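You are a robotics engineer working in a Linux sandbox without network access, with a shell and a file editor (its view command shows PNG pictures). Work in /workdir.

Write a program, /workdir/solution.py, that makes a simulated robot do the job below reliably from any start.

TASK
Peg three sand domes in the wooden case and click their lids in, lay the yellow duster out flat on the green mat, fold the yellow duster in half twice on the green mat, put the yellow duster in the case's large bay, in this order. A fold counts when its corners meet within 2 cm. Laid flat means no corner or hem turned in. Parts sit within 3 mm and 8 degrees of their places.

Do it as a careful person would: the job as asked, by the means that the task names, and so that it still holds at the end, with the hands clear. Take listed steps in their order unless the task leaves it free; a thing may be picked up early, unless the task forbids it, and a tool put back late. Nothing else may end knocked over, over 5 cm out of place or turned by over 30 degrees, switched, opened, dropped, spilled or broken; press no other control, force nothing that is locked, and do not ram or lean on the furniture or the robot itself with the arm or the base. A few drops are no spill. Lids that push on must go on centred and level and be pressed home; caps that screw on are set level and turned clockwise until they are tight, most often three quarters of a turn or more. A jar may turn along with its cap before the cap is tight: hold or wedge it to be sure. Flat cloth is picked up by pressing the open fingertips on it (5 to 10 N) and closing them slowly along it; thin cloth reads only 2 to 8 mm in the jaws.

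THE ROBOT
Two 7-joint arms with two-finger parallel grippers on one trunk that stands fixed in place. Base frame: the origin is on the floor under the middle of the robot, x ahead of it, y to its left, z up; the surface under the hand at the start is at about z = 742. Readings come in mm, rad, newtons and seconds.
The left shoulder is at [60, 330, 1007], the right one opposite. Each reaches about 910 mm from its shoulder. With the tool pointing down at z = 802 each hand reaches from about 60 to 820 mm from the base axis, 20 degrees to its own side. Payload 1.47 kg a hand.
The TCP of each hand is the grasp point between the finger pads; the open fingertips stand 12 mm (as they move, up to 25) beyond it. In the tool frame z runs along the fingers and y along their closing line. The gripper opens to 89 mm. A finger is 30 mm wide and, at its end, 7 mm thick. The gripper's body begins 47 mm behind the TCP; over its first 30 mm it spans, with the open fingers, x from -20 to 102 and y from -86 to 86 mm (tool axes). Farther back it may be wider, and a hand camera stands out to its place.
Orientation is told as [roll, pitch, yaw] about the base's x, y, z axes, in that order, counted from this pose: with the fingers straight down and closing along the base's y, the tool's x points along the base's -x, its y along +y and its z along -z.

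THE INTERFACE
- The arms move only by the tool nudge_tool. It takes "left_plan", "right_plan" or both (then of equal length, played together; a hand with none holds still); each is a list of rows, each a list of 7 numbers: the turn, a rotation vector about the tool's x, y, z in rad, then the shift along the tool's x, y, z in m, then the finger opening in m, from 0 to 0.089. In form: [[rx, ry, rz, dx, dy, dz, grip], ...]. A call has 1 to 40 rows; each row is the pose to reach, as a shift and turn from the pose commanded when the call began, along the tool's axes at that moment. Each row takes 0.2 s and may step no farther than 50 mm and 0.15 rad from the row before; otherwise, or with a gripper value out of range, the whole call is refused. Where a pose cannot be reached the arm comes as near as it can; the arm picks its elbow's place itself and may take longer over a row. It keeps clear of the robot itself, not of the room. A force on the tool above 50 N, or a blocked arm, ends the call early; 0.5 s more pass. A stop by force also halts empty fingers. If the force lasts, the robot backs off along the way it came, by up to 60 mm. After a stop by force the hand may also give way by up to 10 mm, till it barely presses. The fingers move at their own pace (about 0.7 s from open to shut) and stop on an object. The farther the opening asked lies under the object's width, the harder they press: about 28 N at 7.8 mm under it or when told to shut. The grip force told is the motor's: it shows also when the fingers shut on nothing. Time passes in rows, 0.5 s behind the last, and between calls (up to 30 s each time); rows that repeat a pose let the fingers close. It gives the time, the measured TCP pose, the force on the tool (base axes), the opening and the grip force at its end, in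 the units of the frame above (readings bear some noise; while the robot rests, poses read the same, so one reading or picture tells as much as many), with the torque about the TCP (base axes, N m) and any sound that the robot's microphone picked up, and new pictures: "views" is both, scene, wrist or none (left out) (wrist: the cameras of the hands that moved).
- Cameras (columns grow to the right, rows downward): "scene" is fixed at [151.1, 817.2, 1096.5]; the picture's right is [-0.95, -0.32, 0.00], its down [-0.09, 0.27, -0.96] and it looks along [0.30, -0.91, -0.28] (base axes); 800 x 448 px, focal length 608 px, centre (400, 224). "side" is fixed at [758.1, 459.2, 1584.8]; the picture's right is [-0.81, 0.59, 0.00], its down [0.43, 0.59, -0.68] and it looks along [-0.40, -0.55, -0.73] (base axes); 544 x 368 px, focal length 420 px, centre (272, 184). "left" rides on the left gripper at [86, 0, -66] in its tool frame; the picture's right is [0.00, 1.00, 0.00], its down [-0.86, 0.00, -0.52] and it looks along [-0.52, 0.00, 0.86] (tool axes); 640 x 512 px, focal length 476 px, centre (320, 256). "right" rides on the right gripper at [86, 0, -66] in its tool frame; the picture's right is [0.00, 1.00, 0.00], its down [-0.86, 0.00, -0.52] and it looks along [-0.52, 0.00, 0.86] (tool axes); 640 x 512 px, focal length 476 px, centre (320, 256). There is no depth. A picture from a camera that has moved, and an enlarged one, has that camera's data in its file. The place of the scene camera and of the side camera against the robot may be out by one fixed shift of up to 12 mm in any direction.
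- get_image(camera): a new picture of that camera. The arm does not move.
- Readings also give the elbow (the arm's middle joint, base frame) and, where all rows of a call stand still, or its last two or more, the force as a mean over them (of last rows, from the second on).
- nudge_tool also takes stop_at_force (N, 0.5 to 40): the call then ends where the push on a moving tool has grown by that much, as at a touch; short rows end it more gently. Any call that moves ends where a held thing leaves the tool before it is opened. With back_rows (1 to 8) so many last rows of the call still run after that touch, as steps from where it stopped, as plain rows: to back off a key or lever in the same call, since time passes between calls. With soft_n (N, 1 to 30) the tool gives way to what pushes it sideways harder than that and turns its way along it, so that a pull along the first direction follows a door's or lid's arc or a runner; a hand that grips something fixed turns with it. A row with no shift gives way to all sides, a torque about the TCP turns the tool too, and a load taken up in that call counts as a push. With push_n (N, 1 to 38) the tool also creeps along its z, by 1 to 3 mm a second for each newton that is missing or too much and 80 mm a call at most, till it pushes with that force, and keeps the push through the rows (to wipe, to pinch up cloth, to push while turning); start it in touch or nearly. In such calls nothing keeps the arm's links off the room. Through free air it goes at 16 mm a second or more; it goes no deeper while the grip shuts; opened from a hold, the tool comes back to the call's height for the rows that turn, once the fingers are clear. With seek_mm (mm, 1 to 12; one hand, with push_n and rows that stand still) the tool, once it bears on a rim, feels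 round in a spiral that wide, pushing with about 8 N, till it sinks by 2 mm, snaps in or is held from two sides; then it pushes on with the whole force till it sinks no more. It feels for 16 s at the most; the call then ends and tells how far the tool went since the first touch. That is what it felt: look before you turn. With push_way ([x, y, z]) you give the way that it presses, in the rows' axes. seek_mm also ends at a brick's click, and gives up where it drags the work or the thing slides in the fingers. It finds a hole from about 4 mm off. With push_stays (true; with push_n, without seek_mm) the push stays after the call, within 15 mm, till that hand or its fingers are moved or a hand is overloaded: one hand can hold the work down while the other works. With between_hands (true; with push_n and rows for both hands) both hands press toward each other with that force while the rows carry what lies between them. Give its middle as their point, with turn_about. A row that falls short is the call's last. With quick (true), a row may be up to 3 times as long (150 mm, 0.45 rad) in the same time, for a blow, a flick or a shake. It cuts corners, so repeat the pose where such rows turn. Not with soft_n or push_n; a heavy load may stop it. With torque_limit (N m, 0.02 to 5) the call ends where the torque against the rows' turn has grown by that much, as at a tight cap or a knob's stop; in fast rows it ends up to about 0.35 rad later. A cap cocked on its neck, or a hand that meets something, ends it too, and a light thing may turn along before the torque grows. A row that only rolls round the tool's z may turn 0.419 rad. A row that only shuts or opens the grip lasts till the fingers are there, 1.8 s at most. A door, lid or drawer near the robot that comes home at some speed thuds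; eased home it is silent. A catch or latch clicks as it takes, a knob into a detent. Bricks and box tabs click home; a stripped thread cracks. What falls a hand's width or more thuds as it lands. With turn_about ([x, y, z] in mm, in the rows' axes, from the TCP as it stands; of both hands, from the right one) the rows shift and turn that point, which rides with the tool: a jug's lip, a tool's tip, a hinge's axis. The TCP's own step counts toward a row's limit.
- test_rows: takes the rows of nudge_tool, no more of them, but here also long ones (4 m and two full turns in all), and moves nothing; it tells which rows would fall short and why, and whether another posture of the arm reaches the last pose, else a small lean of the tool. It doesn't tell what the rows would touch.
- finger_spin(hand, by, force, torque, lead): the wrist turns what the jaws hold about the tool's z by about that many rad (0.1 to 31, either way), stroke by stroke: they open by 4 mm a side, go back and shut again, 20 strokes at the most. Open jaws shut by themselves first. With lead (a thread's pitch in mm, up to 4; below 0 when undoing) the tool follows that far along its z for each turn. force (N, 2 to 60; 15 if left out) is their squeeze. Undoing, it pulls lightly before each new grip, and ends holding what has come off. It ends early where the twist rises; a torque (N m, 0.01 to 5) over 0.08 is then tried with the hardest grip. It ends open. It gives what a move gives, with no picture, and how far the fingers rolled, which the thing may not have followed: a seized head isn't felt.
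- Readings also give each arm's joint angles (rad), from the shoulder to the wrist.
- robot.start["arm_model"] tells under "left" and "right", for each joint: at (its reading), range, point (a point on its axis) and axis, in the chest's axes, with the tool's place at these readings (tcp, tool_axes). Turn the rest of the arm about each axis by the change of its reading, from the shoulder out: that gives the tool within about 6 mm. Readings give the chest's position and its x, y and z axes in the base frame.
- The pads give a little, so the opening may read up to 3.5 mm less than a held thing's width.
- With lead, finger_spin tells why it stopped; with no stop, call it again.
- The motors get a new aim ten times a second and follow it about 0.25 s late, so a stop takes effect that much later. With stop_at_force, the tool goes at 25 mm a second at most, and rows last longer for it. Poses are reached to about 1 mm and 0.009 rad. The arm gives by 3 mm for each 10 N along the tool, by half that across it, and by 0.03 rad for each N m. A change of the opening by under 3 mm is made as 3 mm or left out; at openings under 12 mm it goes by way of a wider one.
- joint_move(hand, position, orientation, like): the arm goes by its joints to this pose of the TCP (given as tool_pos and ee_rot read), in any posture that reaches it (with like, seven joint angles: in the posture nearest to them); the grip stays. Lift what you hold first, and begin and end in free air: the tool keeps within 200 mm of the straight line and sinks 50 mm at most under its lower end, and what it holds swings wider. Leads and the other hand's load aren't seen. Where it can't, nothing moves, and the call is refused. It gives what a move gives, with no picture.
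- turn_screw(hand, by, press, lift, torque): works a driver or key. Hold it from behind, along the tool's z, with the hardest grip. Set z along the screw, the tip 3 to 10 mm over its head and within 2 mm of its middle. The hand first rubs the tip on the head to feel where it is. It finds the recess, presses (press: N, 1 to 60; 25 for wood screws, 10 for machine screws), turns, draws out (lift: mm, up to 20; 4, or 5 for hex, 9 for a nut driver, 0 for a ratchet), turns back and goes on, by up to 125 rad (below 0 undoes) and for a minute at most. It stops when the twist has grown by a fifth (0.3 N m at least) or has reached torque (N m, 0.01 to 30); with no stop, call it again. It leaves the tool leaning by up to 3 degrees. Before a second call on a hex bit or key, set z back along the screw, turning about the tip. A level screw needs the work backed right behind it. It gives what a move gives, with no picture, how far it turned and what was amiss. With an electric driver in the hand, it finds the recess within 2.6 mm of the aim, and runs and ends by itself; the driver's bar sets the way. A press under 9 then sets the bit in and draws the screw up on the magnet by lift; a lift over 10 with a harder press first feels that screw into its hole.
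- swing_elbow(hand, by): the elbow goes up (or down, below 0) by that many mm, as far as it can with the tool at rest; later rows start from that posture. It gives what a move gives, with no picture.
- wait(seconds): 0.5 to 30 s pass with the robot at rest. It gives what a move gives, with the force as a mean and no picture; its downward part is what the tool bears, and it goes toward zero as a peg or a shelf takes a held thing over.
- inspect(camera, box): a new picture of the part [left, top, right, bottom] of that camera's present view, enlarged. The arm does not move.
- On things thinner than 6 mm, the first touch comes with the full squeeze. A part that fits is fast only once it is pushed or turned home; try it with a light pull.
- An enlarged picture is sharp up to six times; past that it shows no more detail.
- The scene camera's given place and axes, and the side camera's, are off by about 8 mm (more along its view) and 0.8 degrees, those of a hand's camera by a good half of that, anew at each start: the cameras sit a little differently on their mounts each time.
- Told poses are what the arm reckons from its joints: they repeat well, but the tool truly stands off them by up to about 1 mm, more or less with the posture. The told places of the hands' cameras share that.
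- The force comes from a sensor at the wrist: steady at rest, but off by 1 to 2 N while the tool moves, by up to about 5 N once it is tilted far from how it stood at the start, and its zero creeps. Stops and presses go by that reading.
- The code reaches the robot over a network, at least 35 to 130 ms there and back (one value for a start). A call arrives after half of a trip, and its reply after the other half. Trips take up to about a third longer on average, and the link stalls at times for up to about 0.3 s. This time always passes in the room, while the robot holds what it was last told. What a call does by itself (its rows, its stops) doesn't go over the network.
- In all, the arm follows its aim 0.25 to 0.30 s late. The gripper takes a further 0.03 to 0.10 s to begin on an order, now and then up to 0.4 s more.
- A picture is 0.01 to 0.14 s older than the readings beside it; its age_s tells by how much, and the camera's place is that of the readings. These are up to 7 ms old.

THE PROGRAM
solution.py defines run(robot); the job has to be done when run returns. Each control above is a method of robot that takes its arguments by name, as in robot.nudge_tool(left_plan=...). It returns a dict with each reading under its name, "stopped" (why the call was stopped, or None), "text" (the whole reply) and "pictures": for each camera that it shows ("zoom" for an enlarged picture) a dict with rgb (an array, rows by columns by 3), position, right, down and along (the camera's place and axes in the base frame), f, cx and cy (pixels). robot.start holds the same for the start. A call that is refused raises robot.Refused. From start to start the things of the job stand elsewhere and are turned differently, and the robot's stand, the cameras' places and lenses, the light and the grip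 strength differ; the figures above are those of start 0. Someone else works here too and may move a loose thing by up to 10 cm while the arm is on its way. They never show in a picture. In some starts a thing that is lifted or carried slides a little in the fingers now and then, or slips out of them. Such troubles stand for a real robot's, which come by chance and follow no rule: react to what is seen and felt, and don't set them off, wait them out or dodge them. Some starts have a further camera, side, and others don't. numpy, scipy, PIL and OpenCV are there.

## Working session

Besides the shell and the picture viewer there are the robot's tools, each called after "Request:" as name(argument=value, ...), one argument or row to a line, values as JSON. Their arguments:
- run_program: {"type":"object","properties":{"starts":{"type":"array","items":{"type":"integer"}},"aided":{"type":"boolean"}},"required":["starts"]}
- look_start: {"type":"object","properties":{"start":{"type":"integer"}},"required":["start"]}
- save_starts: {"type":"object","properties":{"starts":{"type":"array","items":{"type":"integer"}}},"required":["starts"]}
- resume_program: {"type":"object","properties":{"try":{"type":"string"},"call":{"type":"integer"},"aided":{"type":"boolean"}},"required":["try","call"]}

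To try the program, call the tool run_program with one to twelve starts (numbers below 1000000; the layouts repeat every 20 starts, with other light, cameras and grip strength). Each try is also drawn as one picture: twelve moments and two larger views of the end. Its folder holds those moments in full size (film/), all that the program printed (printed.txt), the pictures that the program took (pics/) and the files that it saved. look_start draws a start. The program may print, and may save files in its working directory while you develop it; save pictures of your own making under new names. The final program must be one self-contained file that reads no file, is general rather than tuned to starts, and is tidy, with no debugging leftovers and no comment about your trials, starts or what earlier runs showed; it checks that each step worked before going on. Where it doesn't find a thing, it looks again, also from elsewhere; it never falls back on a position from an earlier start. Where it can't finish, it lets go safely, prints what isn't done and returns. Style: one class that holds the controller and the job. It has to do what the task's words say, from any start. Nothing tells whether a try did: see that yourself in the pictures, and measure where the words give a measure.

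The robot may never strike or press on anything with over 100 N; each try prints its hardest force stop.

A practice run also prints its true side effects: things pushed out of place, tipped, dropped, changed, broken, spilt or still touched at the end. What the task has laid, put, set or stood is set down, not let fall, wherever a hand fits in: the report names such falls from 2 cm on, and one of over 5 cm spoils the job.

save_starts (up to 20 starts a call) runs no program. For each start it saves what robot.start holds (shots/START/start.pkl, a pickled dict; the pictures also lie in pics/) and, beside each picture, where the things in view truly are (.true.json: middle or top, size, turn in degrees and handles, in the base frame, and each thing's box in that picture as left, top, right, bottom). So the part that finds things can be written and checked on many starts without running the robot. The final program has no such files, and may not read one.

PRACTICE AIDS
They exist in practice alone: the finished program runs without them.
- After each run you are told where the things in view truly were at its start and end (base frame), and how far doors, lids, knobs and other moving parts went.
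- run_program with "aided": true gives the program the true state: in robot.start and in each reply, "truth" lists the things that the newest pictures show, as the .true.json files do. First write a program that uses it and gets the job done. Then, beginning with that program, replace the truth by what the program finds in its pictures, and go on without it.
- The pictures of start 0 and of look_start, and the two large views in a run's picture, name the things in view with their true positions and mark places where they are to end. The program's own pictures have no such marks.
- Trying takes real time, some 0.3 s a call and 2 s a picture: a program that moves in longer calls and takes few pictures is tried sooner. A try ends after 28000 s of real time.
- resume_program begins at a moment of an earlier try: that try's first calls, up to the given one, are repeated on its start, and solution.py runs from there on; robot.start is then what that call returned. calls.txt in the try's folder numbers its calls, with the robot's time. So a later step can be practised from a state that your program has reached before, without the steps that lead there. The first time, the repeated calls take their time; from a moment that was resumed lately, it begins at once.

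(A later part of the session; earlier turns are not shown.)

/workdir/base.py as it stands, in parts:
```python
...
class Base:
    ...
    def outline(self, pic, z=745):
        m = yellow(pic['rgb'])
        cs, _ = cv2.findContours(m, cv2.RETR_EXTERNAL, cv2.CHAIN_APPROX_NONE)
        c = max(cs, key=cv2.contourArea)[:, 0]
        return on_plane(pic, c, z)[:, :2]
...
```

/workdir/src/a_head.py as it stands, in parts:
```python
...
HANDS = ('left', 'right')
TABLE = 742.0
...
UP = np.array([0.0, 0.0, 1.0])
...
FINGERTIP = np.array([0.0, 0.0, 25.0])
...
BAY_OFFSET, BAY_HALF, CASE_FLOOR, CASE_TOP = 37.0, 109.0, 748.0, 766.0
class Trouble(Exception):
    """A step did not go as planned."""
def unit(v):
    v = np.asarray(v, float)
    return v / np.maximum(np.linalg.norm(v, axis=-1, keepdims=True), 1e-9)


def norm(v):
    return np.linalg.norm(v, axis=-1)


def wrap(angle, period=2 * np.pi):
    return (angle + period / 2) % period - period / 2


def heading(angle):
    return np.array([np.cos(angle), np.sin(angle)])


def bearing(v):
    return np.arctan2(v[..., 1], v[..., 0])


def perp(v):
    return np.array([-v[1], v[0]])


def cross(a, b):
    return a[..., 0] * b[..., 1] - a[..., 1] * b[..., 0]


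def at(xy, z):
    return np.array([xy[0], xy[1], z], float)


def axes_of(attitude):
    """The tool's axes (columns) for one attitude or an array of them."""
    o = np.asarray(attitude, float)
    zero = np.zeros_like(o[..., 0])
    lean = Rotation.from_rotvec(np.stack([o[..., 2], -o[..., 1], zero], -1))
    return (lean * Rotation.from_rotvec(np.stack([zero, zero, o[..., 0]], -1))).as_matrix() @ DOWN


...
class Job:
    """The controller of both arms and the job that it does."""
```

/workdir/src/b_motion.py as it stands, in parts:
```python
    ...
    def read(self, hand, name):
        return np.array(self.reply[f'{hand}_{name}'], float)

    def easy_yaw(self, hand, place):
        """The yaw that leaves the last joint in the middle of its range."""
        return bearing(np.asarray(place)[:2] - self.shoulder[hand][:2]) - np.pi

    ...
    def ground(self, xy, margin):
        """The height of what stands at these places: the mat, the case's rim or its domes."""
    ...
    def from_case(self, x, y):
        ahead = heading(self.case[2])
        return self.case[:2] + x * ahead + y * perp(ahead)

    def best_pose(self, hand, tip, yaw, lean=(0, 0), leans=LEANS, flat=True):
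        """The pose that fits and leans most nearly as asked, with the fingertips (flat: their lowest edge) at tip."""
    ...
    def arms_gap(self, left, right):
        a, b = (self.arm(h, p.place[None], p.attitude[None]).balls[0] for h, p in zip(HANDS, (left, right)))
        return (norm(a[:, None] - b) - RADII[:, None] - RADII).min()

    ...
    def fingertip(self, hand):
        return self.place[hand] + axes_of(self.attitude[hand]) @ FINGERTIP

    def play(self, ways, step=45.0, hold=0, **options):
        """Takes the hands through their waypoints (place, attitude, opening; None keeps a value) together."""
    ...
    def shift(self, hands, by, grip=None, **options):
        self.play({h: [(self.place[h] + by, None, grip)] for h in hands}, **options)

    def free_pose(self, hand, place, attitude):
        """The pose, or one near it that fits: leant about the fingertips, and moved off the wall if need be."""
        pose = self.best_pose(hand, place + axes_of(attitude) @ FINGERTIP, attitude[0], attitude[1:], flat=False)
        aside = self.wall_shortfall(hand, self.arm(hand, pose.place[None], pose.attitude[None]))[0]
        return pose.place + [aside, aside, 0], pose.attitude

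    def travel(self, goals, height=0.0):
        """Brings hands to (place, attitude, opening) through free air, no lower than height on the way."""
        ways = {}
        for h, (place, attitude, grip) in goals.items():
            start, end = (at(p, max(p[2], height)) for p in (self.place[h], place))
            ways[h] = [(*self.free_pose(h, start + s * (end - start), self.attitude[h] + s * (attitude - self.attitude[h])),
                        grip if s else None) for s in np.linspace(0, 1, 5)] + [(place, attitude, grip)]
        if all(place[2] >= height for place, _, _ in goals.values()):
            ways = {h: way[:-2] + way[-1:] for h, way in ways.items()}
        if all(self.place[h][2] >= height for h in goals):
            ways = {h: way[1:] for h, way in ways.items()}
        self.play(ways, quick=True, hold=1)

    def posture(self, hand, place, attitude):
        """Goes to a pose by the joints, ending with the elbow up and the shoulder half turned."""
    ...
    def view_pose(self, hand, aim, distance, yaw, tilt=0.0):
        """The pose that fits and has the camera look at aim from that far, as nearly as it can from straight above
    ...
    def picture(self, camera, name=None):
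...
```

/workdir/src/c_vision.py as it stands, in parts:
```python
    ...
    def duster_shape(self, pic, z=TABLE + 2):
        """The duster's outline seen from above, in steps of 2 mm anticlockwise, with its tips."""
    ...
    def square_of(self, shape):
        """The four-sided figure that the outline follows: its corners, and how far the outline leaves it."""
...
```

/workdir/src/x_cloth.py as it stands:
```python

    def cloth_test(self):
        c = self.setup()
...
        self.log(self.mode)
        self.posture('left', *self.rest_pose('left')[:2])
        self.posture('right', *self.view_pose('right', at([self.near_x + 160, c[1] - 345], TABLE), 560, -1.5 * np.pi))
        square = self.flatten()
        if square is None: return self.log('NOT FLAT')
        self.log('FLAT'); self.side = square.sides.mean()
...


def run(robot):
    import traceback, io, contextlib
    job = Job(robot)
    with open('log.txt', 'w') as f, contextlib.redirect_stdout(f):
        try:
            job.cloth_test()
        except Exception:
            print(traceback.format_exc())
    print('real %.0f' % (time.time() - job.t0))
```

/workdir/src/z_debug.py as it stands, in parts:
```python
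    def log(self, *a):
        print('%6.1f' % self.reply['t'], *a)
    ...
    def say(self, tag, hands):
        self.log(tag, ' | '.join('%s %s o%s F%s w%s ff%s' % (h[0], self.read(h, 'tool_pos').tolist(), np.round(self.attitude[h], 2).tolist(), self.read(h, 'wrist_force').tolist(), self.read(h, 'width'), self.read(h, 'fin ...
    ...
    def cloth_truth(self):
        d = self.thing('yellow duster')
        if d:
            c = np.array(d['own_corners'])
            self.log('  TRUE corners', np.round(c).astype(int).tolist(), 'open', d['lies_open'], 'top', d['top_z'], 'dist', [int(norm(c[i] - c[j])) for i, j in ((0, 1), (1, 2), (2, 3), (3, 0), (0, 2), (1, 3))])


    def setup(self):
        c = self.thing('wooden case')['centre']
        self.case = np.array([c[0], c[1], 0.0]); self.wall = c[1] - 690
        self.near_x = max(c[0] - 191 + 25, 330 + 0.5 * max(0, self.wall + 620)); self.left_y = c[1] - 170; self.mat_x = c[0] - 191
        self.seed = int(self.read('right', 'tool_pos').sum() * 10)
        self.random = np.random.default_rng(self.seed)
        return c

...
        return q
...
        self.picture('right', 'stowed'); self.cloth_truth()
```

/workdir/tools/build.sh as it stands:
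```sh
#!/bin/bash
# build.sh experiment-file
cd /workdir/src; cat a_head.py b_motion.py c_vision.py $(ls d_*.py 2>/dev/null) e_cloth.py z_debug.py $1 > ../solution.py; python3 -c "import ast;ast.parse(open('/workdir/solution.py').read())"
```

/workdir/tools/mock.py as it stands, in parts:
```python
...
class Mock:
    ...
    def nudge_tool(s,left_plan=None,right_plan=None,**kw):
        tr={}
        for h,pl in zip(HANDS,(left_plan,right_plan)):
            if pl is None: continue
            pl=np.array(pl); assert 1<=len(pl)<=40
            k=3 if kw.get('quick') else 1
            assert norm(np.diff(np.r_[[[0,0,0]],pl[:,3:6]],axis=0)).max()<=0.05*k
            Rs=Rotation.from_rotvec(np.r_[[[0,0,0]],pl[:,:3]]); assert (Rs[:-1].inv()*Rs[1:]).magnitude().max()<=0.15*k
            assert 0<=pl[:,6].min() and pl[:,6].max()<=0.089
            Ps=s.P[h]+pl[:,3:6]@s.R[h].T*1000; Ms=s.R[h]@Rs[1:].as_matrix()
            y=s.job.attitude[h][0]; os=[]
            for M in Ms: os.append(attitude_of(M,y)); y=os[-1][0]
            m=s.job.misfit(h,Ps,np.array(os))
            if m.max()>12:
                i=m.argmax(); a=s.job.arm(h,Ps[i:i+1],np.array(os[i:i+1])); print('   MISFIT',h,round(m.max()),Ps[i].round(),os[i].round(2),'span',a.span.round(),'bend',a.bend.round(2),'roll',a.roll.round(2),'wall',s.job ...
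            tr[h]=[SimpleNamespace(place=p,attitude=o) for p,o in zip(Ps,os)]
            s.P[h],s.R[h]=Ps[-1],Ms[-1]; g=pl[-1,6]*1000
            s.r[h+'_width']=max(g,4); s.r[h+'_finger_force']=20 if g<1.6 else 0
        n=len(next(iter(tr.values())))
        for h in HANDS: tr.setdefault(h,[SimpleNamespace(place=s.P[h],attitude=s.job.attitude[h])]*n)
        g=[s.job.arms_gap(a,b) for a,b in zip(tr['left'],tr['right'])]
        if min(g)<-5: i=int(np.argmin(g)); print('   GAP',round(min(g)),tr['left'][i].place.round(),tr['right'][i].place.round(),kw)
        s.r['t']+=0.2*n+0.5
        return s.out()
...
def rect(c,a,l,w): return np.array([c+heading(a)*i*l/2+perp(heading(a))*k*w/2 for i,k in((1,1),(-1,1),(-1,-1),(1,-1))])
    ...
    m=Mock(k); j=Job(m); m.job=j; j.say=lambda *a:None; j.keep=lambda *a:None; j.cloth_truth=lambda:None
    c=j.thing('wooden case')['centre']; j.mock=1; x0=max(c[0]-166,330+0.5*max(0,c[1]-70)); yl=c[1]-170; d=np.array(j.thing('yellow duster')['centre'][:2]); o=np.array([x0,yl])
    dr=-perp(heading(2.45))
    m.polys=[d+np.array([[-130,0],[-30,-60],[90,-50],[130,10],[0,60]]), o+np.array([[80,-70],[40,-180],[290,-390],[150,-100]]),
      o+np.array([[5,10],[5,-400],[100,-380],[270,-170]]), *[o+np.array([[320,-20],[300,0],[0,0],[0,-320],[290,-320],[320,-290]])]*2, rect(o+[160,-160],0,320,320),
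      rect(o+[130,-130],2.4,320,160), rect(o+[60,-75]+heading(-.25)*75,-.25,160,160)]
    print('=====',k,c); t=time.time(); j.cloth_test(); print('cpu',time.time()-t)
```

View /workdir/tmp/a.png

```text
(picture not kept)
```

```bash
cd /workdir && cat > src/e_cloth.py <<'E'
    # ------------------------------------------------------------------ the duster: looking and pinching

    def rest_pose(self, hand):
        side = 1 if hand == 'left' else -1
        place = np.array([480.0, self.case[1] + 290 if side > 0 else max(self.wall + 230, self.case[1] - 400), 1040.0])
        return place, np.array([self.easy_yaw(hand, place), 0, 0]), 89

    def find_duster(self, name='top'):
        """Looks down on the mat beside the case, and again from elsewhere until the whole duster shows."""
        over = np.array([self.near_x + 160, self.case[1] - 345])
        for attempt in range(5):
            pose = self.view_pose('right', at(over, TABLE), 560, -1.5 * np.pi)
            self.travel({'left': self.rest_pose('left'), 'right': (*pose, 89)}, 860)
            if abs(self.read('right', 'joint angles')[0]) > 1.2:
                self.posture('right', *pose)
            shape = self.duster_shape(self.picture('right', name))
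            self.cloth_truth()  #dbg
            if shape is not None and shape.cut is None:
                return shape
            self.log('look again', None if shape is None else shape.cut)  #dbg
            aim = shape.cut if shape is not None else self.case[:2] + [100 * attempt - 100, -100]
            over = over + unit(aim - over) * 90
        raise Trouble('the duster is not to be seen whole')

    @staticmethod
    def spot(xy, ridge, inward, opening=40, play=0.0, lean=0.0, least=1.2, anchored=False, spread=False):
        """A place to pinch: the way its ridge will run (give or take play), the way into the cloth, and the least
        thickness to expect. Anchored, the inner finger stays put; with spread the ridge is smoothed out afterwards."""
        return SimpleNamespace(xy=xy, ridge=ridge, inward=inward, opening=opening, play=play, lean=lean, least=least,
                               anchored=anchored, spread=spread)

    def pinch_poses(self, hand, spot):
        """The ways in which a hand can stand on a spot with its fingers' faces along the spot's ridge."""
        found = []
        easy = self.easy_yaw(hand, spot.xy)
        tips = FINGERTIP - [0, 0, 13 * (spot.opening / 89) ** 2.5]
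        fingers = tips + [[x, s * (spot.opening / 2 + y), z] for x in (-16, 16) for s in (-1, 1) for y, z in ((8, 0), (20, -25))]
        for half_turn, off in itertools.product((0, 1, -1), (0, 0.25, -0.25, 0.5, -0.5, 0.8, -0.8, 1.2, -1.2, 1.57)):
            if abs(off) <= spot.play:
                yaw = easy + wrap(spot.ridge - easy, np.pi) + half_turn * np.pi + off
                pose = self.best_pose(hand, at(spot.xy, TABLE), yaw, spot.lean * heading(spot.ridge + off),
                                      np.outer(np.arange(-12, 16) * -0.05, heading(yaw)))
                pose.cost = 2 * pose.cost + abs(off) + 0.15 * abs(yaw - easy)
                axes = axes_of(pose.attitude)
                pose.place = pose.place + axes @ (FINGERTIP - tips)
                outer = pose.place + fingers @ axes.T
                if pose.lack < 6 and (self.ground(outer[:, :2], 6) <= np.maximum(outer[:, 2], TABLE)).all():
                    found.append(pose)
        return sorted(found, key=lambda pose: pose.cost)[:5]

    def pinch(self, spots, poses, clear=45, force=8):
        """Presses the open fingertips on the cloth, shuts them slowly along it and lifts it a little."""
        hands = list(spots)
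        self.travel({h: (*self.free_pose(h, poses[h].place + UP * clear, poses[h].attitude), spots[h].opening) for h in hands}, 850)
        for h, spot in spots.items():
            spot.outer = -np.sign(axes_of(poses[h].attitude)[:2, 1] @ spot.inward)
        for attempt in range(3):
            openings = {h: min(spots[h].opening + 8 * attempt, 88) for h in hands}
            places = {h: poses[h].place + at(spots[h].inward * 4 * attempt, 0) for h in hands}
            self.play({h: [(places[h] + UP * 25, poses[h].attitude, openings[h]), (places[h] + UP * 5, None, None)]
                       for h in hands}, step=25)
            self.shift(hands, 0, push_n=force, hold=3)
            self.say('press', hands)  #dbg
            steps = int(max(openings.values()) // 9)
            self.play({h: [(self.place[h] + self.outward(h, spots[h]) * spots[h].anchored * (w - openings[h]) / 2, None, w)
                           for w in np.linspace(openings[h], 12, steps)[1:]] for h in hands}, hold=1, push_n=force)
            weak = hands
            for rise in (5, 0, 0):
                self.play({h: [(self.place[h] + UP * rise, None, 7), (None, None, None), (None, None, 0)] for h in weak})
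                self.say('shut', weak)  #dbg
                weak = [h for h in weak if self.read(h, 'finger_force') < 14]
                if not weak:
                    break
            self.lift(hands, 25)
            self.say('lifted', hands)  #dbg
            hands = [h for h in hands if self.read(h, 'width') < spots[h].least]
            if not hands:
                return
            self.log('MISS', hands)  #dbg
            thin = {h: spots[h] for h in hands if self.holds(h)}
            if thin:
                self.shift(thin, -UP * 24, step=13)
                self.spread(thin)
        raise Trouble('a pinch missed')

    def outward(self, hand, spot):
        return axes_of(self.attitude[hand])[:, 1] * spot.outer

    def lift(self, hands, by):
        """Raises the hands, also where something slips from them on the way."""
        try:
            self.shift(hands, UP * by, step=15)
        except Trouble as trouble:
            if 'left the tool' not in str(trouble):
                raise

    def holds(self, hand):
        return self.grip[hand] < 5 and self.read(hand, 'width') > 0.6

    def spread(self, spots):
        """Undoes pinches: the fingers press and open, the outer one alone where the spot is to be spread outward."""
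        self.shift(spots, 0, push_n=4, hold=3)
        self.play({h: [(self.place[h] + self.outward(h, spot) * spot.spread * w / 2, None, w)
                       for w in np.linspace(14, min(spot.opening + 8, 89), 4)] for h, spot in spots.items()}, hold=1, push_n=4)

    def release(self, spots, onward):
        """Lets go of cloth that lies: ridges are spread out, or else tipped over in the way of the drag."""
        spread = {h: spot for h, spot in spots.items() if spot.spread}
        rest = {h: spot for h, spot in spots.items() if not spot.spread}
        if spread:
            self.spread(spread)
        if rest:
            self.play({h: [(None, None, 20), (self.place[h] + UP * 6, None, None),
                           (self.place[h] + at(onward * spot.opening * 0.55, 9), None, None)] for h, spot in rest.items()}, step=14)
        self.lift(list(spots), 45)

    def let_go(self):
        """Lays whatever cloth the hands still hold on the middle of the mat, opens them and lifts them clear."""
        holding = [h for h in HANDS if self.holds(h)]
        if len(holding) == 1 and self.fingertip(holding[0])[2] > TABLE + 120:
            other = HANDS[holding[0] == 'left']
            self.travel({other: self.rest_pose(other)}, 860)
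            above = at([self.near_x + 170, self.left_y - 130], self.fingertip(holding[0])[2])
            pose = self.best_pose(holding[0], above, self.attitude[holding[0]][0])
            self.play({holding[0]: [(pose.place, pose.attitude, None)]}, step=35)
        for h in holding:
            tip = self.fingertip(h)
            pose = self.best_pose(h, at(tip, self.ground(tip[:2], 25) + 25), self.attitude[h][0])
            self.play({h: [(pose.place, pose.attitude, None)]}, step=35)
        for h in holding:
            self.shift([h], 0, grip=30, hold=1)
            self.lift([h], 45)

    # ------------------------------------------------------------------ the duster: laying

    def lay_by_one(self, spot):
        """Hangs the duster from one spot and drags it out on the mat, so that a corner trails on the left.
        Gives the place where the hand let go, or None if the spot is out of reach."""
        start, end = np.array([self.near_x + 50, self.left_y - 15]), np.array([self.near_x + 290, self.left_y - 360])
        best = None
        for pose in self.pinch_poses('right', spot):
            yaw = pose.attitude[0]
            turn = np.clip(self.easy_yaw('right', end) - yaw, -1, 1)
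            way = [self.best_pose('right', tip, yaw + turn * s) for s, tip in
                   ((0.2, at(spot.xy, TABLE + 230)), (1, at(start, TABLE + 455)),
                    (1, at((start + end) / 2, TABLE + 230)), (1, at(end, TABLE + 8)))]
            cost = pose.cost + sum(p.cost for p in way) / 4
            if max(p.lack for p in way) < 15 and (best is None or cost < best[0]):
                best = cost, pose, way
        if best is None:
            return None
        _, pose, way = best
        self.pinch({'right': spot}, {'right': pose}, clear=90)
        self.play({'right': [(p.place, p.attitude, None) for p in way[:2]]}, hold=2)
        self.play({'right': [(p.place, p.attitude, None) for p in way[2:]]}, step=38)
        self.say('laid', ['right'])  #dbg
        self.release({'right': spot}, unit(end - start))
        return end

    @staticmethod
    def lay(middle, angle, drag, length, longest=0.0, from_left=False, floor=TABLE, lean=0.0):
        """Where a two-handed lay ends, the way it is dragged, and the length that hangs below the hands."""
        return SimpleNamespace(middle=np.asarray(middle, float), angle=angle, drag=np.asarray(drag, float), length=length,
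                               longest=longest, from_left=from_left, floor=floor, lean=lean)

    @staticmethod
    def stations(spots, lay, span):
        """The stations from the pinch up to where the cloth hangs, and from there down to where it lies."""
        middle, angle = (spots['left'].xy + spots['right'].xy) / 2, bearing(spots['left'].xy - spots['right'].xy)
        turn = wrap(lay.angle - angle)
        end = lay.middle - heading(lay.angle) * (span / 2 if lay.from_left else 0)
        hang = end - lay.drag * (lay.length + 30)
        top = lay.floor + lay.length + 22
        up = [(middle + (hang - middle) * s ** 2, angle + turn * s, TABLE + 25 + (top - TABLE - 25) * min(1, 1.35 * s), turn * s)
              for s in (0.25, 0.5, 0.75, 1)]
        down = [(hang + (end - hang) * s, angle + turn, lay.floor + height, turn) for s, height in
                ((0, lay.length + 22), (0.33, lay.length * 0.7), (0.66, lay.length * 0.36), (0.93, 20), (1, 3))]
        return up, down

    def pair_way(self, yaws, stations, span, lean):
        """Both hands' poses at stations (middle, direction from right to left, height, turn from the pinch)."""
        way = {}
        for h, sign in zip(HANDS, (1, -1)):
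            if h in yaws:
                way[h] = [self.best_pose(h, at(middle + sign * heading(angle) * span / 2, z), yaws[h] + turn,
                                         -sign * lean * heading(angle)) for middle, angle, z, turn in stations]
        return way

    def plan_pair(self, spots, lay=None):
        """Chooses how two hands stand on their spots so that both can follow the whole lay; None if they cannot."""
        near = norm(spots['left'].xy - spots['right'].xy)
        choices = {}
        for h in HANDS:
            choices[h] = []
            for pose in self.pinch_poses(h, spots[h]):
                way = [pose]
                for part, span in enumerate((near, max(near, lay.longest - 15)) if lay else ()):
                    way += self.pair_way({h: pose.attitude[0]}, self.stations(spots, lay, span)[part], span, lay.lean)[h]
                if max(p.lack for p in way) < 15:
                    choices[h].append((pose.cost + np.mean([p.cost for p in way]), way))
        best = None
        for (left_cost, left), (right_cost, right) in itertools.product(*choices.values()):
            gap = min(self.arms_gap(a, b) for a, b in zip(left, right))
            cost = left_cost + right_cost + max(20 - gap, 0) / 20
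            if gap > -10 and (best is None or cost < best.cost):
                best = SimpleNamespace(cost=cost, gap=gap, spots=spots, lay=lay, poses={'left': left[0], 'right': right[0]})
        return best

    def lay_by_two(self, plan, slack=1.0):
        """Pinches, hangs the duster taut between the hands and drags it down onto its place.
        Gives the places where the hands let go."""
        spots, lay = plan.spots, plan.lay
        self.log('plan cost %.2f gap %.0f' % (plan.cost, plan.gap))  #dbg
        self.pinch(spots, plan.poses)
        yaws = {h: plan.poses[h].attitude[0] for h in HANDS}
        spots = {h: SimpleNamespace(xy=self.fingertip(h)[:2]) for h in HANDS}
        span = norm(spots['left'].xy - spots['right'].xy) - slack

        def follow(stations, **options):
            way = self.pair_way(yaws, stations, span, lay.lean)
            self.play({h: [(p.place, p.attitude, None) for p in way[h]] for h in HANDS}, **options)
            if not all(self.holds(h) for h in HANDS):
                raise Trouble('the duster slipped')

        up = self.stations(spots, lay, max(span, lay.longest - 40))[0]
        follow(up, step=40, hold=1)
        self.say('up', HANDS)  #dbg
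        if lay.longest > span:
            slack, span = span, lay.longest
            follow(up[-1:], stop_at_force=2.5)
            self.say('taut from %.0f to %.0f' % (slack, norm(self.fingertip('left') - self.fingertip('right'))), HANDS)  #dbg
            span = max(slack, norm(self.fingertip('left') - self.fingertip('right')) - 8)
        down = self.stations(spots, lay, span)[1]
        follow(down[:1], hold=2)
        if self.mode['film']: self.picture('scene', 'hang'); self.cloth_truth()  #dbg
        follow(down[1:], step=32)
        self.say('laid', HANDS)  #dbg
        ends = [self.fingertip(h)[:2] for h in HANDS]
        self.release(plan.spots, lay.drag)
        return ends

    def both_ways(self, a, b):
        """Two places as (left hand's, right hand's), the likelier order first."""
        middle = (a.point + b.point) / 2
        across = perp(sum(unit(middle - self.shoulder[h][:2]) for h in HANDS))
        return [(a, b), (b, a)][::1 if (a.point - b.point) @ across > 0 else -1]

    # ------------------------------------------------------------------ the duster: unfolding

    def tip_near(self, shape, index):
        """The outline's tip at this index, or a blunt one made there."""
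        point = shape.line[index]
        near = [t for t in shape.tips if norm(t.point - point) < 22]
        if not near:
            near = [SimpleNamespace(index=index, point=point, real=0.0, blunt=10.0, inward=unit(shape.centre - point))]
            shape.tips += near
        return min(near, key=lambda t: norm(t.point - point))

    def plan_ends(self, shape, head):
        """A lay by the corner that trailed behind one hand and by the duster's other end."""
        first = self.tip_near(shape, np.argmax(norm(shape.line - head)))
        last = self.tip_near(shape, np.argmax(norm(shape.line - first.point)))
        for left, right in self.both_ways(first, last):
            across = unit(left.point - right.point)
            spots = {h: self.spot(t.point + unit(t.inward + s * across) * 28, bearing(across), s * across, play=1.57)
                     for h, t, s in (('left', left, -1), ('right', right, 1))}
            plan = self.plan_pair(spots, self.lay([self.near_x + 25, self.left_y - 20], np.pi / 2, [-1, 0], 0.92 * self.side,
                                                  1.35 * self.side, from_left=True))
            if plan:
                plan.trust = [0.8 if t is first else 0.35 for t in (left, right)]
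                return plan
        return None

    def plan_hem(self, shape, ends, trust):
        """A lay by two neighbouring corners. What trails farthest behind two hands is a true corner, and so is
        a tip where a hand held one; the outline's other tips may be where a fold meets a hem."""
        openness = np.clip((shape.area / self.side ** 2 - 0.5) / 0.3, 0.25, 1)
        known = []
        if ends is not None:
            across = unit(ends[0] - ends[1])
            known = [(self.tip_near(shape, np.argmax(shape.line[:, 0])), 1.0)]
            for end, way, value in zip(ends, (across, -across), trust):
                known.append((self.tip_near(shape, np.argmax(shape.line @ way - 0.7 * norm(shape.line - end))), value))
        for tip in shape.tips:
            tip.trust = max([openness * tip.real] + [value + 0.2 * tip.real for t, value in known if t is tip])
        found = []
        for a, b in itertools.permutations(shape.tips, 2):
            between = np.roll(shape.line, -a.index, 0)[:(b.index - a.index) % len(shape.line)]
            chord = norm(b.point - a.point)
            if 0.6 * self.side < chord < 1.12 * self.side and 2 * len(between) < 1.4 * chord:
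                bow = abs(cross(between - a.point, unit(b.point - a.point))).max()
                found.append((a.trust + b.trust - bow / 80 - max(abs(chord - 0.97 * self.side) - 20, 0) / 100, a, b))
        for score, a, b in sorted(found, key=lambda f: -f[0]):
            self.log('hem', np.round(a.point), np.round(b.point), round(score, 2))  #dbg
            inward = perp(unit(b.point - a.point))
            for left, right in self.both_ways(a, b) if score > 0.7 else []:
                across = unit(left.point - right.point)
                spots = {'left': self.corner_spot(left, -across, inward), 'right': self.corner_spot(right, across, inward)}
                plan = self.plan_pair(spots, self.lay([self.near_x + 15, self.left_y - self.side / 2], np.pi / 2, [-1, 0],
                                                      self.side, self.side))
                if plan:
                    plan.trust = [min(0.8, 0.8 * t.trust) for t in (left, right)]
                    return plan
        return None

    def corner_spot(self, tip, along, inward):
        if tip.real > 0.5:
            return self.spot(tip.corner + along * 26 + inward * 12, bearing(inward), along, play=0.5, spread=True)
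        into = unit(tip.inward + inward + 1.5 * along)
        return self.spot(tip.point + into * 29, bearing(inward), into, play=1.2, spread=True)

    def single_spots(self, shape):
        """Spots to hang the duster from: the outline's far tips, then any part of its rim."""
        for tip in sorted(shape.tips, key=lambda t: -norm(t.point - shape.centre) * self.random.uniform(0.6, 1)):
            yield self.spot(tip.point + tip.inward * 26, bearing(tip.inward), tip.inward, play=1.57)
        for point in sorted(shape.line[::15], key=lambda p: norm(p - [450, self.left_y - 150])):
            inward = unit(shape.centre - point)
            yield self.spot(point + inward * 26, bearing(inward), inward, play=1.57)

    def pull_hem(self, square, way):
        """Presses two fingertips on the corners of the hem that faces this way, and draws them outward and apart."""
        k = int(np.argmax((square.corners + np.roll(square.corners, -1, 0)) @ way))
        corners = np.roll(square.corners, -k, 0)
        inward = perp(unit(corners[1] - corners[0]))
        ends = [SimpleNamespace(point=p, blunt=b) for p, b in zip(corners[:2], np.roll(square.blunt, -k))]
        left, right = self.both_ways(*ends)[0]
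        across = unit(left.point - right.point)
        spots = {h: self.spot(end.point + unit(inward - s * across) * (17 + end.blunt), bearing(inward), inward, 0, play=0.8)
                 for h, end, s in (('left', left, 1), ('right', right, -1))}
        plan = self.plan_pair(spots)
        if plan is None:
            return False
        room = corners[:2, 0].min() - self.near_x + 5 if way[0] < 0 else self.near_x + 420 - corners[:2, 0].max()
        onward = -inward * np.clip(room, 0, 65)
        apart = across * (max(square.sides[k - 2] - square.sides[k], 0) + left.blunt + right.blunt + 8) / 2
        self.travel({h: (*self.free_pose(h, p.place + UP * 45, p.attitude), 0) for h, p in plan.poses.items()}, 850)
        self.play({h: [(p.place + UP * 5, p.attitude, None)] for h, p in plan.poses.items()}, step=22)
        self.shift(HANDS, 0, push_n=4, hold=3)
        self.say('press', HANDS)  #dbg
        self.play({h: [(self.place[h] + at(onward + s * apart, 0), None, None)] for h, s in zip(HANDS, (1, -1))},
                  step=12, hold=1, push_n=4)
        self.say('pulled', HANDS)  #dbg
        self.lift(HANDS, 45)
        return True

    @staticmethod
    def flaw(square):
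        """By how many mm the outline falls short of that of a flat rectangle."""
        if square is None or square.sides.min() < 0.8 * square.sides.max() or square.sides.max() < 270:
            return np.inf
        return max(square.wavy, square.blunt.max() - 2, abs(square.sides[:2] - square.sides[2:]).max(), square.skew / 5)

    def flatten(self):
        """Works the duster open by turns of hanging and dragging it, then smooths it; gives its outline."""
        head, ends, trust, tries, pulls = None, None, None, 0, 0
        for _ in range(self.mode['rounds']):
            try:
                shape = self.find_duster()
                square = self.square_of(shape)
                flaw = self.flaw(square) if shape.area > 0.8 * self.side ** 2 else np.inf
                self.log('ROUND after %.0f' % flaw, 'area', round(shape.area), square and ('sides', np.round(square.sides).tolist(), 'wavy', round(square.wavy), 'blunt', np.round(square.blunt).tolist(), 'skew', round(square.skew)))  #dbg
                if flaw < 7 + pulls:
                    return square
                if flaw < 45 and pulls < 4 and self.pull_hem(square, np.array([(-1) ** pulls, 0])):
                    self.log('DO pull')  #dbg
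                    pulls, ends = pulls + 1, None
                    continue
                tries = 0 if shape.area > 0.7 * self.side ** 2 else tries
                if head is not None:
                    plan, slack = self.plan_ends(shape, head), 25
                else:
                    plan, slack = self.plan_hem(shape, ends, trust) if tries < 3 else None, 4
                self.log('DO', 'one' if plan is None else 'hem' if head is None else 'ends')  #dbg
                head, ends, pulls = None, None, 0
                if plan:
                    tries += 1
                    ends, trust = self.lay_by_two(plan, slack), plan.trust
                else:
                    tries = 0
                    head = next((end for end in map(self.lay_by_one, self.single_spots(shape)) if end is not None), None)
            except Trouble as trouble:
                self.log('TROUBLE', trouble)  #dbg
                self.let_go()
        return None

    # ------------------------------------------------------------------ the duster: folding and stowing

    def middle_spots(self, square, k, **options):
        """Spots at the ends of the line that halves sides k and k + 2."""
        c = np.roll(square.corners, -k, 0)
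        ends = [SimpleNamespace(point=p) for p in ((c[0] + c[1]) / 2, (c[2] + c[3]) / 2)]
        left, right = self.both_ways(*ends)[0]
        across = unit(left.point - right.point)
        return {h: self.spot(end.point - s * across * 17, bearing(across), -s * across, **options)
                for h, end, s in (('left', left, 1), ('right', right, -1))}

    def first_fold(self, square):
        """Lays the halved duster aslant, so that its short middle line lies across both arms' reach."""
        plans = []
        for x, angle, k in itertools.product((0, 40), (2.3, 2.5), (0, 1)):
            along, drag = heading(angle), -perp(heading(angle))
            width, length = square.sides[k::2].mean() / 2, square.sides[1 - k::2].mean()
            reach = (length * abs(along) + width * abs(drag)) / 2
            centre = np.array([max(self.mat_x + 20 + reach[0], self.near_x + 110) + x, self.left_y + 40 - reach[1]])
            strip = SimpleNamespace(corners=np.array([centre + (a * along * length + b * drag * width) / 2
                                                      for a, b in ((1, 1), (1, -1), (-1, -1), (-1, 1))]))
            after = self.plan_second_fold(strip)
            plan = self.plan_pair(self.middle_spots(square, k), self.lay(centre + drag * (width / 2 - 20), angle, drag, width))
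            if plan and after:
                plans.append((plan.cost + after.cost, plan))
        if not plans:
            raise Trouble('the first fold is out of reach')
        self.lay_by_two(min(plans, key=lambda p: p[0])[1])

    def plan_second_fold(self, strip):
        c = strip.corners
        spots = self.middle_spots(strip, int(norm(c[2] - c[1]) > norm(c[1] - c[0])), opening=self.mode['open'], least=3.3)
        middle = np.array([self.near_x + 90, self.left_y - 75])
        return self.plan_pair(spots, self.lay(middle, np.pi / 2 - 0.25, -heading(-0.25), self.side / 2 - 10, floor=TABLE + 3, lean=0.1))

    def second_fold(self, strip):
        plan = self.plan_second_fold(strip)
        if plan is None:
            raise Trouble('the second fold is out of reach')
        self.lay_by_two(plan)
        return plan.lay.drag

    def stow(self, pad, spine):
        """Scoops up the last fold with all its layers and drags the duster down into the bay."""
        k = int(np.argmax((pad.corners + np.roll(pad.corners, -1, 0)) @ spine))
        ends = [SimpleNamespace(point=p) for p in np.roll(pad.corners, -k, 0)[:2]]
        inward = perp(unit(ends[1].point - ends[0].point))
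        left, right = self.both_ways(*ends)[0]
        across = unit(left.point - right.point)
        opening = self.mode['stow']
        spots = {h: self.spot(end.point - s * across * 19 + inward * (opening / 2 - 9), bearing(across), inward, opening,
                              least=3.3, anchored=True, spread=self.mode['spread']) for h, end, s in (('left', left, 1), ('right', right, -1))}
        ahead = heading(self.case[2])
        plan = self.plan_pair(spots, self.lay(self.from_case(BAY_OFFSET + 38, 0), self.case[2] + np.pi / 2, ahead,
                                              self.side / 2 - 20, floor=CASE_FLOOR + 6, lean=0.1))
        if plan is None:
            raise Trouble('the bay is out of reach')
        self.lay_by_two(plan)
E
python3 - <<'E'
s=open('/workdir/src/z_debug.py').read()
s=s.replace("self.left_y = c[1] - 145","self.left_y = c[1] - 170")
s+='''
    def show(self, name):
        shape = self.find_duster(name); q = self.square_of(shape)
        self.log('SHAPE', name, 'area', round(shape.area), q and ('sides', np.round(q.sides).tolist(), 'wavy', round(q.wavy), 'blunt', np.round(q.blunt).tolist(), 'skew', round(q.skew)))
        return q
    def fold_test(self, square=None, strip=None):
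        if strip is None:
            self.first_fold(square); strip = self.show('fold1')
        spine = self.second_fold(strip)
        self.stow(self.show('fold2'), spine)
        self.travel({'left': self.rest_pose('left'), 'right': (*self.view_pose('right', at(self.case[:2] + [37, -30], TABLE), 400, -1.5 * np.pi), 89)}, 860)
        self.picture('right', 'stowed'); self.cloth_truth()
'''
open('/workdir/src/z_debug.py','w').write(s)
run='''

def run(robot):
    import traceback, io, contextlib
    job = Job(robot)
    with open('log.txt', 'w') as f, contextlib.redirect_stdout(f):
        try:
            job.cloth_test()
        except Exception:
            print(traceback.format_exc())
    print('real %.0f' % (time.time() - job.t0))
'''
open('/workdir/src/x_fold.py','w').write('''
    def cloth_test(self):
        self.setup()
        self.mode = dict(film=True, open=70, stow=64, spread=True)
        self.fold_test(strip=self.show('fold1'))
'''+run)
open('/workdir/src/x_cloth.py','w').write('''
    def cloth_test(self):
        c = self.setup()
        self.mode = dict(film=False, rounds=10, open=70, stow=64, spread=True)
        self.log(self.mode)
        self.posture('left', *self.rest_pose('left')[:2])
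        self.posture('right', *self.view_pose('right', at([self.near_x + 160, c[1] - 345], TABLE), 560, -1.5 * np.pi))
        square = self.flatten()
        if square is None: return self.log('NOT FLAT')
        self.log('FLAT'); self.side = square.sides.mean()
        self.fold_test(square)
'''+run)
s=open('/workdir/tools/mock.py').read()
s=s.replace("max(g,1.6)","max(g,4)").replace("x0=max(c[0]-166,310+0.6*max(0,c[1]-95)); yl=c[1]-145","x0=max(c[0]-166,330+0.5*max(0,c[1]-70)); yl=c[1]-170")
s=s.replace("o+np.array([[320,-20],[300,0],[0,0],[0,-320],[290,-320],[320,-290]]), ","*[o+np.array([[320,-20],[300,0],[0,0],[0,-320],[290,-320],[320,-290]])]*2, ").replace("rect(o+[130,-160],2.4","rect(o+[130,-130],2.4").replace("rect(o+[40,-100]","rect(o+[60,-75]")
open('/workdir/tools/mock.py','w').write(s)
E
tools/build.sh x_cloth.py && python3 tools/mock.py 0 7 11 6 3 2>&1 | grep -E "=====|MISFIT|GAP|FLAT|TROUBLE|Error|DO|Trouble|plan cost" | cut -c1-150 | tr '\n' ';' | sed 's/  */ /g; s/=====/\n/g'
```

```text
 0 [390.0, 50.0, 754.0]; 1.5 DO one; 21.8 DO ends; 21.8 plan cost 0.57 gap 113; 43.9 DO hem; 43.9 plan cost 0.53 gap 68; MISFIT left 33 [ 689. -119. 774.] [-3.14 0.2 0. ] span [658.] bend [1.19] roll [-0.69] wall [0.] {'push_n': 4}; MISFIT left 34 [ 689. -119. 819.] [-3.14 0.2 0. ] span [659.] bend [1.25] roll [-0.68] wall [0.] {}; 77.2 DO pull; 86.4 DO pull; 88.9 FLAT; 88.9 plan cost 0.35 gap 42; 107.9 plan cost 1.57 gap 3; 127.3 plan cost 1.75 gap -1;
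 7 [440.0, 100.0, 754.0]; 1.5 DO one; 22.4 DO ends; 22.4 plan cost 0.56 gap 127; 44.3 DO hem; 44.3 plan cost 0.51 gap 80; MISFIT left 37 [706. -69. 773.] [-3.14 0.1 0. ] span [662.] bend [1.27] roll [-0.58] wall [0.] {'push_n': 4}; MISFIT left 39 [706. -69. 818.] [-3.14 0.1 0. ] span [664.] bend [1.34] roll [-0.58] wall [0.] {}; 77.6 DO pull; 86.8 DO pull; 89.3 FLAT; 89.3 plan cost 0.38 gap 40; 108.3 plan cost 1.56 gap 3; 127.7 plan cost 1.76 gap -1;
 11 [540.0, 200.0, 754.0]; 1.5 DO one; 22.0 DO ends; 22.0 plan cost 0.64 gap 147; 44.1 DO hem; 44.1 plan cost 0.56 gap 94; MISFIT left 47 [757. 31. 773.] [-3.14 0.05 0. ] span [672.] bend [1.32] roll [-0.42] wall [0.] {'push_n': 4}; MISFIT left 49 [757. 31. 818.] [-3.14 0.05 0. ] span [674.] bend [1.38] roll [-0.42] wall [0.] {}; 77.4 DO pull; 86.6 DO pull; 89.1 FLAT; 89.1 plan cost 0.41 gap 59; 110.5 plan cost 1.53 gap 4; 129.9 plan cost 1.72 gap -0;
 6 [440.0, 0.0, 754.0]; 1.5 DO one; 22.0 DO ends; 22.0 plan cost 0.64 gap 98; 44.3 DO hem; 44.3 plan cost 0.60 gap 55; MISFIT left 29 [ 683. -169. 776.] [-3.14 0.4 0. ] span [654.] bend [1.01] roll [-0.86] wall [0.] {'push_n': 4}; MISFIT left 28 [ 683. -169. 821.] [-3.14 0.4 0. ] span [653.] bend [1.08] roll [-0.84] wall [0.] {}; 77.8 DO pull; 87.0 DO pull; 89.5 FLAT; 89.5 plan cost 1.10 gap 121; print('
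',k,c); t=time.time(); j.cloth_test(); print('cpu',time.time()-t); raise Trouble('the second fold is out of reach');solution.Trouble: the second fold is out of reach;
```

```bash
cd /workdir && python3 - <<'E'
s=open('src/e_cloth.py').read()
s=s.replace('''        self.play({h: [(self.place[h] + at(onward + s * apart, 0), None, None)] for h, s in zip(HANDS, (1, -1))},
                  step=12, hold=1, push_n=4)
''','''        ways = {}
        for h, s in zip(HANDS, (1, -1)):
            start = plan.poses[h]
            end = self.best_pose(h, at(spots[h].xy + onward + s * apart, TABLE), start.attitude[0], start.attitude[1:],
                                 np.outer(np.arange(-15, 16) * 0.05, heading(start.attitude[0])))
            ways[h] = [(self.place[h] + end.place - start.place, end.attitude, None)]
        self.play(ways, step=12, hold=1, push_n=4)
''')
s=s.replace('''    def middle_spots(self, square, k, **options):''','''    def middle_spots(self, square, k, lean=0.0, **options):''')
s=s.replace("bearing(across), -s * across, **options)","bearing(across), -s * across, lean=-s * lean, **options)")
s=s.replace("norm(c[1] - c[0])), opening=self.mode['open'], least=3.3)","norm(c[1] - c[0])), 0.08, opening=self.mode['open'], least=3.3)")
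s=s.replace("least=3.3, anchored=True,","lean=-0.08 * s, least=3.3, anchored=True,")
s=s.replace("floor=TABLE + 3, lean=0.1)","floor=TABLE + 3, lean=0.15)").replace("floor=CASE_FLOOR + 6, lean=0.1)","floor=CASE_FLOOR + 6, lean=0.12)")
open('src/e_cloth.py','w').write(s)
E
tools/build.sh x_fold.py; cat > tmp/t.py <<'E'
import sys; sys.path[:0]=['/workdir','/workdir/tools']
from mock import *
m=Mock(6); j=Job(m); m.job=j; j.setup(); j.mode=dict(open=70)
print(j.near_x,j.left_y,j.mat_x)
for ang in (2.3,2.5,2.7,2.9):
  for cx in (400,440,480):
    along,drag=heading(ang),-perp(heading(ang)); reach=(330*abs(along)+157*abs(drag))/2
    c=np.array([cx,j.left_y+40-reach[1]])
    strip=SimpleNamespace(corners=np.array([c+(a*along*330+b*drag*157)/2 for a,b in ((1,1),(1,-1),(-1,-1),(-1,1))]))
    p=j.plan_second_fold(strip); sp=j.middle_spots(strip,1,0.08,opening=70)
    print(ang,c.round(),'xmin',round(cx-reach[0]),p and (round(p.cost,2),round(p.gap),p.poses['left'].attitude.round(2)),[len(j.pinch_poses(h,sp[h])) for h in HANDS],sp['left'].xy.round())
E
python3 tmp/t.py
```

```text
330.0 -170.0 249.0
2.3 [ 400. -305.] xmin 232 (np.float64(1.42), 52, array([-2.41, -0.19, -0.17])) [2, 2] [ 446. -264.]
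2.3 [ 440. -305.] xmin 272 None [0, 2] [ 486. -264.]
2.3 [ 480. -305.] xmin 312 None [0, 2] [ 526. -264.]
2.5 [ 400. -292.] xmin 221 (np.float64(0.77), 39, array([-2.21, -0.05, -0.06])) [2, 2] [ 437. -242.]
2.5 [ 440. -292.] xmin 261 (np.float64(0.82), 41, array([-2.21, -0.06, -0.08])) [2, 2] [ 477. -242.]
2.5 [ 480. -292.] xmin 301 None [0, 2] [ 517. -242.]
2.7 [ 400. -271.] xmin 217 (np.float64(0.77), 39, array([-2.01, -0.03, -0.07])) [2, 2] [ 426. -216.]
2.7 [ 440. -271.] xmin 257 (np.float64(0.77), 39, array([-2.01, -0.03, -0.07])) [2, 2] [ 466. -216.]
2.7 [ 480. -271.] xmin 297 (np.float64(0.77), 39, array([-2.01, -0.03, -0.07])) [2, 2] [ 506. -216.]
2.9 [ 400. -246.] xmin 221 (np.float64(0.78), 39, array([-1.81, -0.02, -0.08])) [2, 2] [ 415. -186.]
2.9 [ 440. -246.] xmin 261 (np.float64(0.77), 39, array([-1.81, -0.02, -0.08])) [2, 2] [ 455. -186.]
2.9 [ 480. -246.] xmin 301 (np.float64(0.77), 39, array([-1.81, -0.02, -0.08])) [2, 2] [ 495. -186.]
```

Request:
resume_program(
  try="011_start10",
  call=46,
  aided=true,
)

```text
start 10: the program ran to its end; ended at 173 s after 33 calls; force stops 0; side effects: none; picture: runs/013_start10/film.png
truly, at the start (base frame, mm): collared sand dome middle [356.0, 420.0, 765.0], turned -86.0 degrees; collared sand dome middle [420.0, 390.0, 768.0], turned -152.0 degrees; collared sand dome middle [495.0, 363.0, 768.0], turned -95.0 degrees; cast lid middle [519.0, 317.0, 756.0], turned 47.0 degrees; cast lid middle [393.0, 318.0, 756.0], turned 170.0 degrees; cast lid middle [458.0, 290.0, 756.0], turned 87.0 degrees; yellow duster middle [649.0, -226.0, 763.0], its own corners [[624.0, -245.0, 743.0], [529.0, -251.0, 743.0], [751.0, -256.0, 787.0], [768.0, -246.0, 743.0]], 26% lying open;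 green mat top [691.0, 110.0, 742.0], turned -90.0 degrees; case's large bay top [527.0, 150.0, 748.0], turned -90.0 degrees; dome board middle [425.0, 344.0, 746.0], turned -95.0 degrees; wooden case middle [490.0, 150.0, 754.0], turned -90.0 degrees
truly, at the end (base frame, mm): collared sand dome middle [356.0, 420.0, 765.0], turned -86.0 degrees; collared sand dome middle [420.0, 390.0, 768.0], turned -152.0 degrees; collared sand dome middle [495.0, 363.0, 768.0], turned -95.0 degrees; cast lid middle [519.0, 317.0, 756.0], turned 47.0 degrees; cast lid middle [393.0, 318.0, 756.0], turned 170.0 degrees; cast lid middle [458.0, 290.0, 756.0], turned 87.0 degrees; yellow duster middle [513.0, 164.0, 757.0], its own corners [[419.0, 100.0, 749.0], [420.0, 88.0, 749.0], [485.0, 83.0, 749.0], [467.0, 112.0, 749.0]], 26% lying open; green mat top [691.0, 110.0, 742.0], turned -90.0 degrees; case's large bay top [530.0, 160.0, 748.0], turned -92.0 degrees; wooden case middle [493.0, 161.0, 754.0], turned -92.0 degrees; dome board middle [425.0, 344.0, 746.0], turned -95.0 degrees
real 351
```

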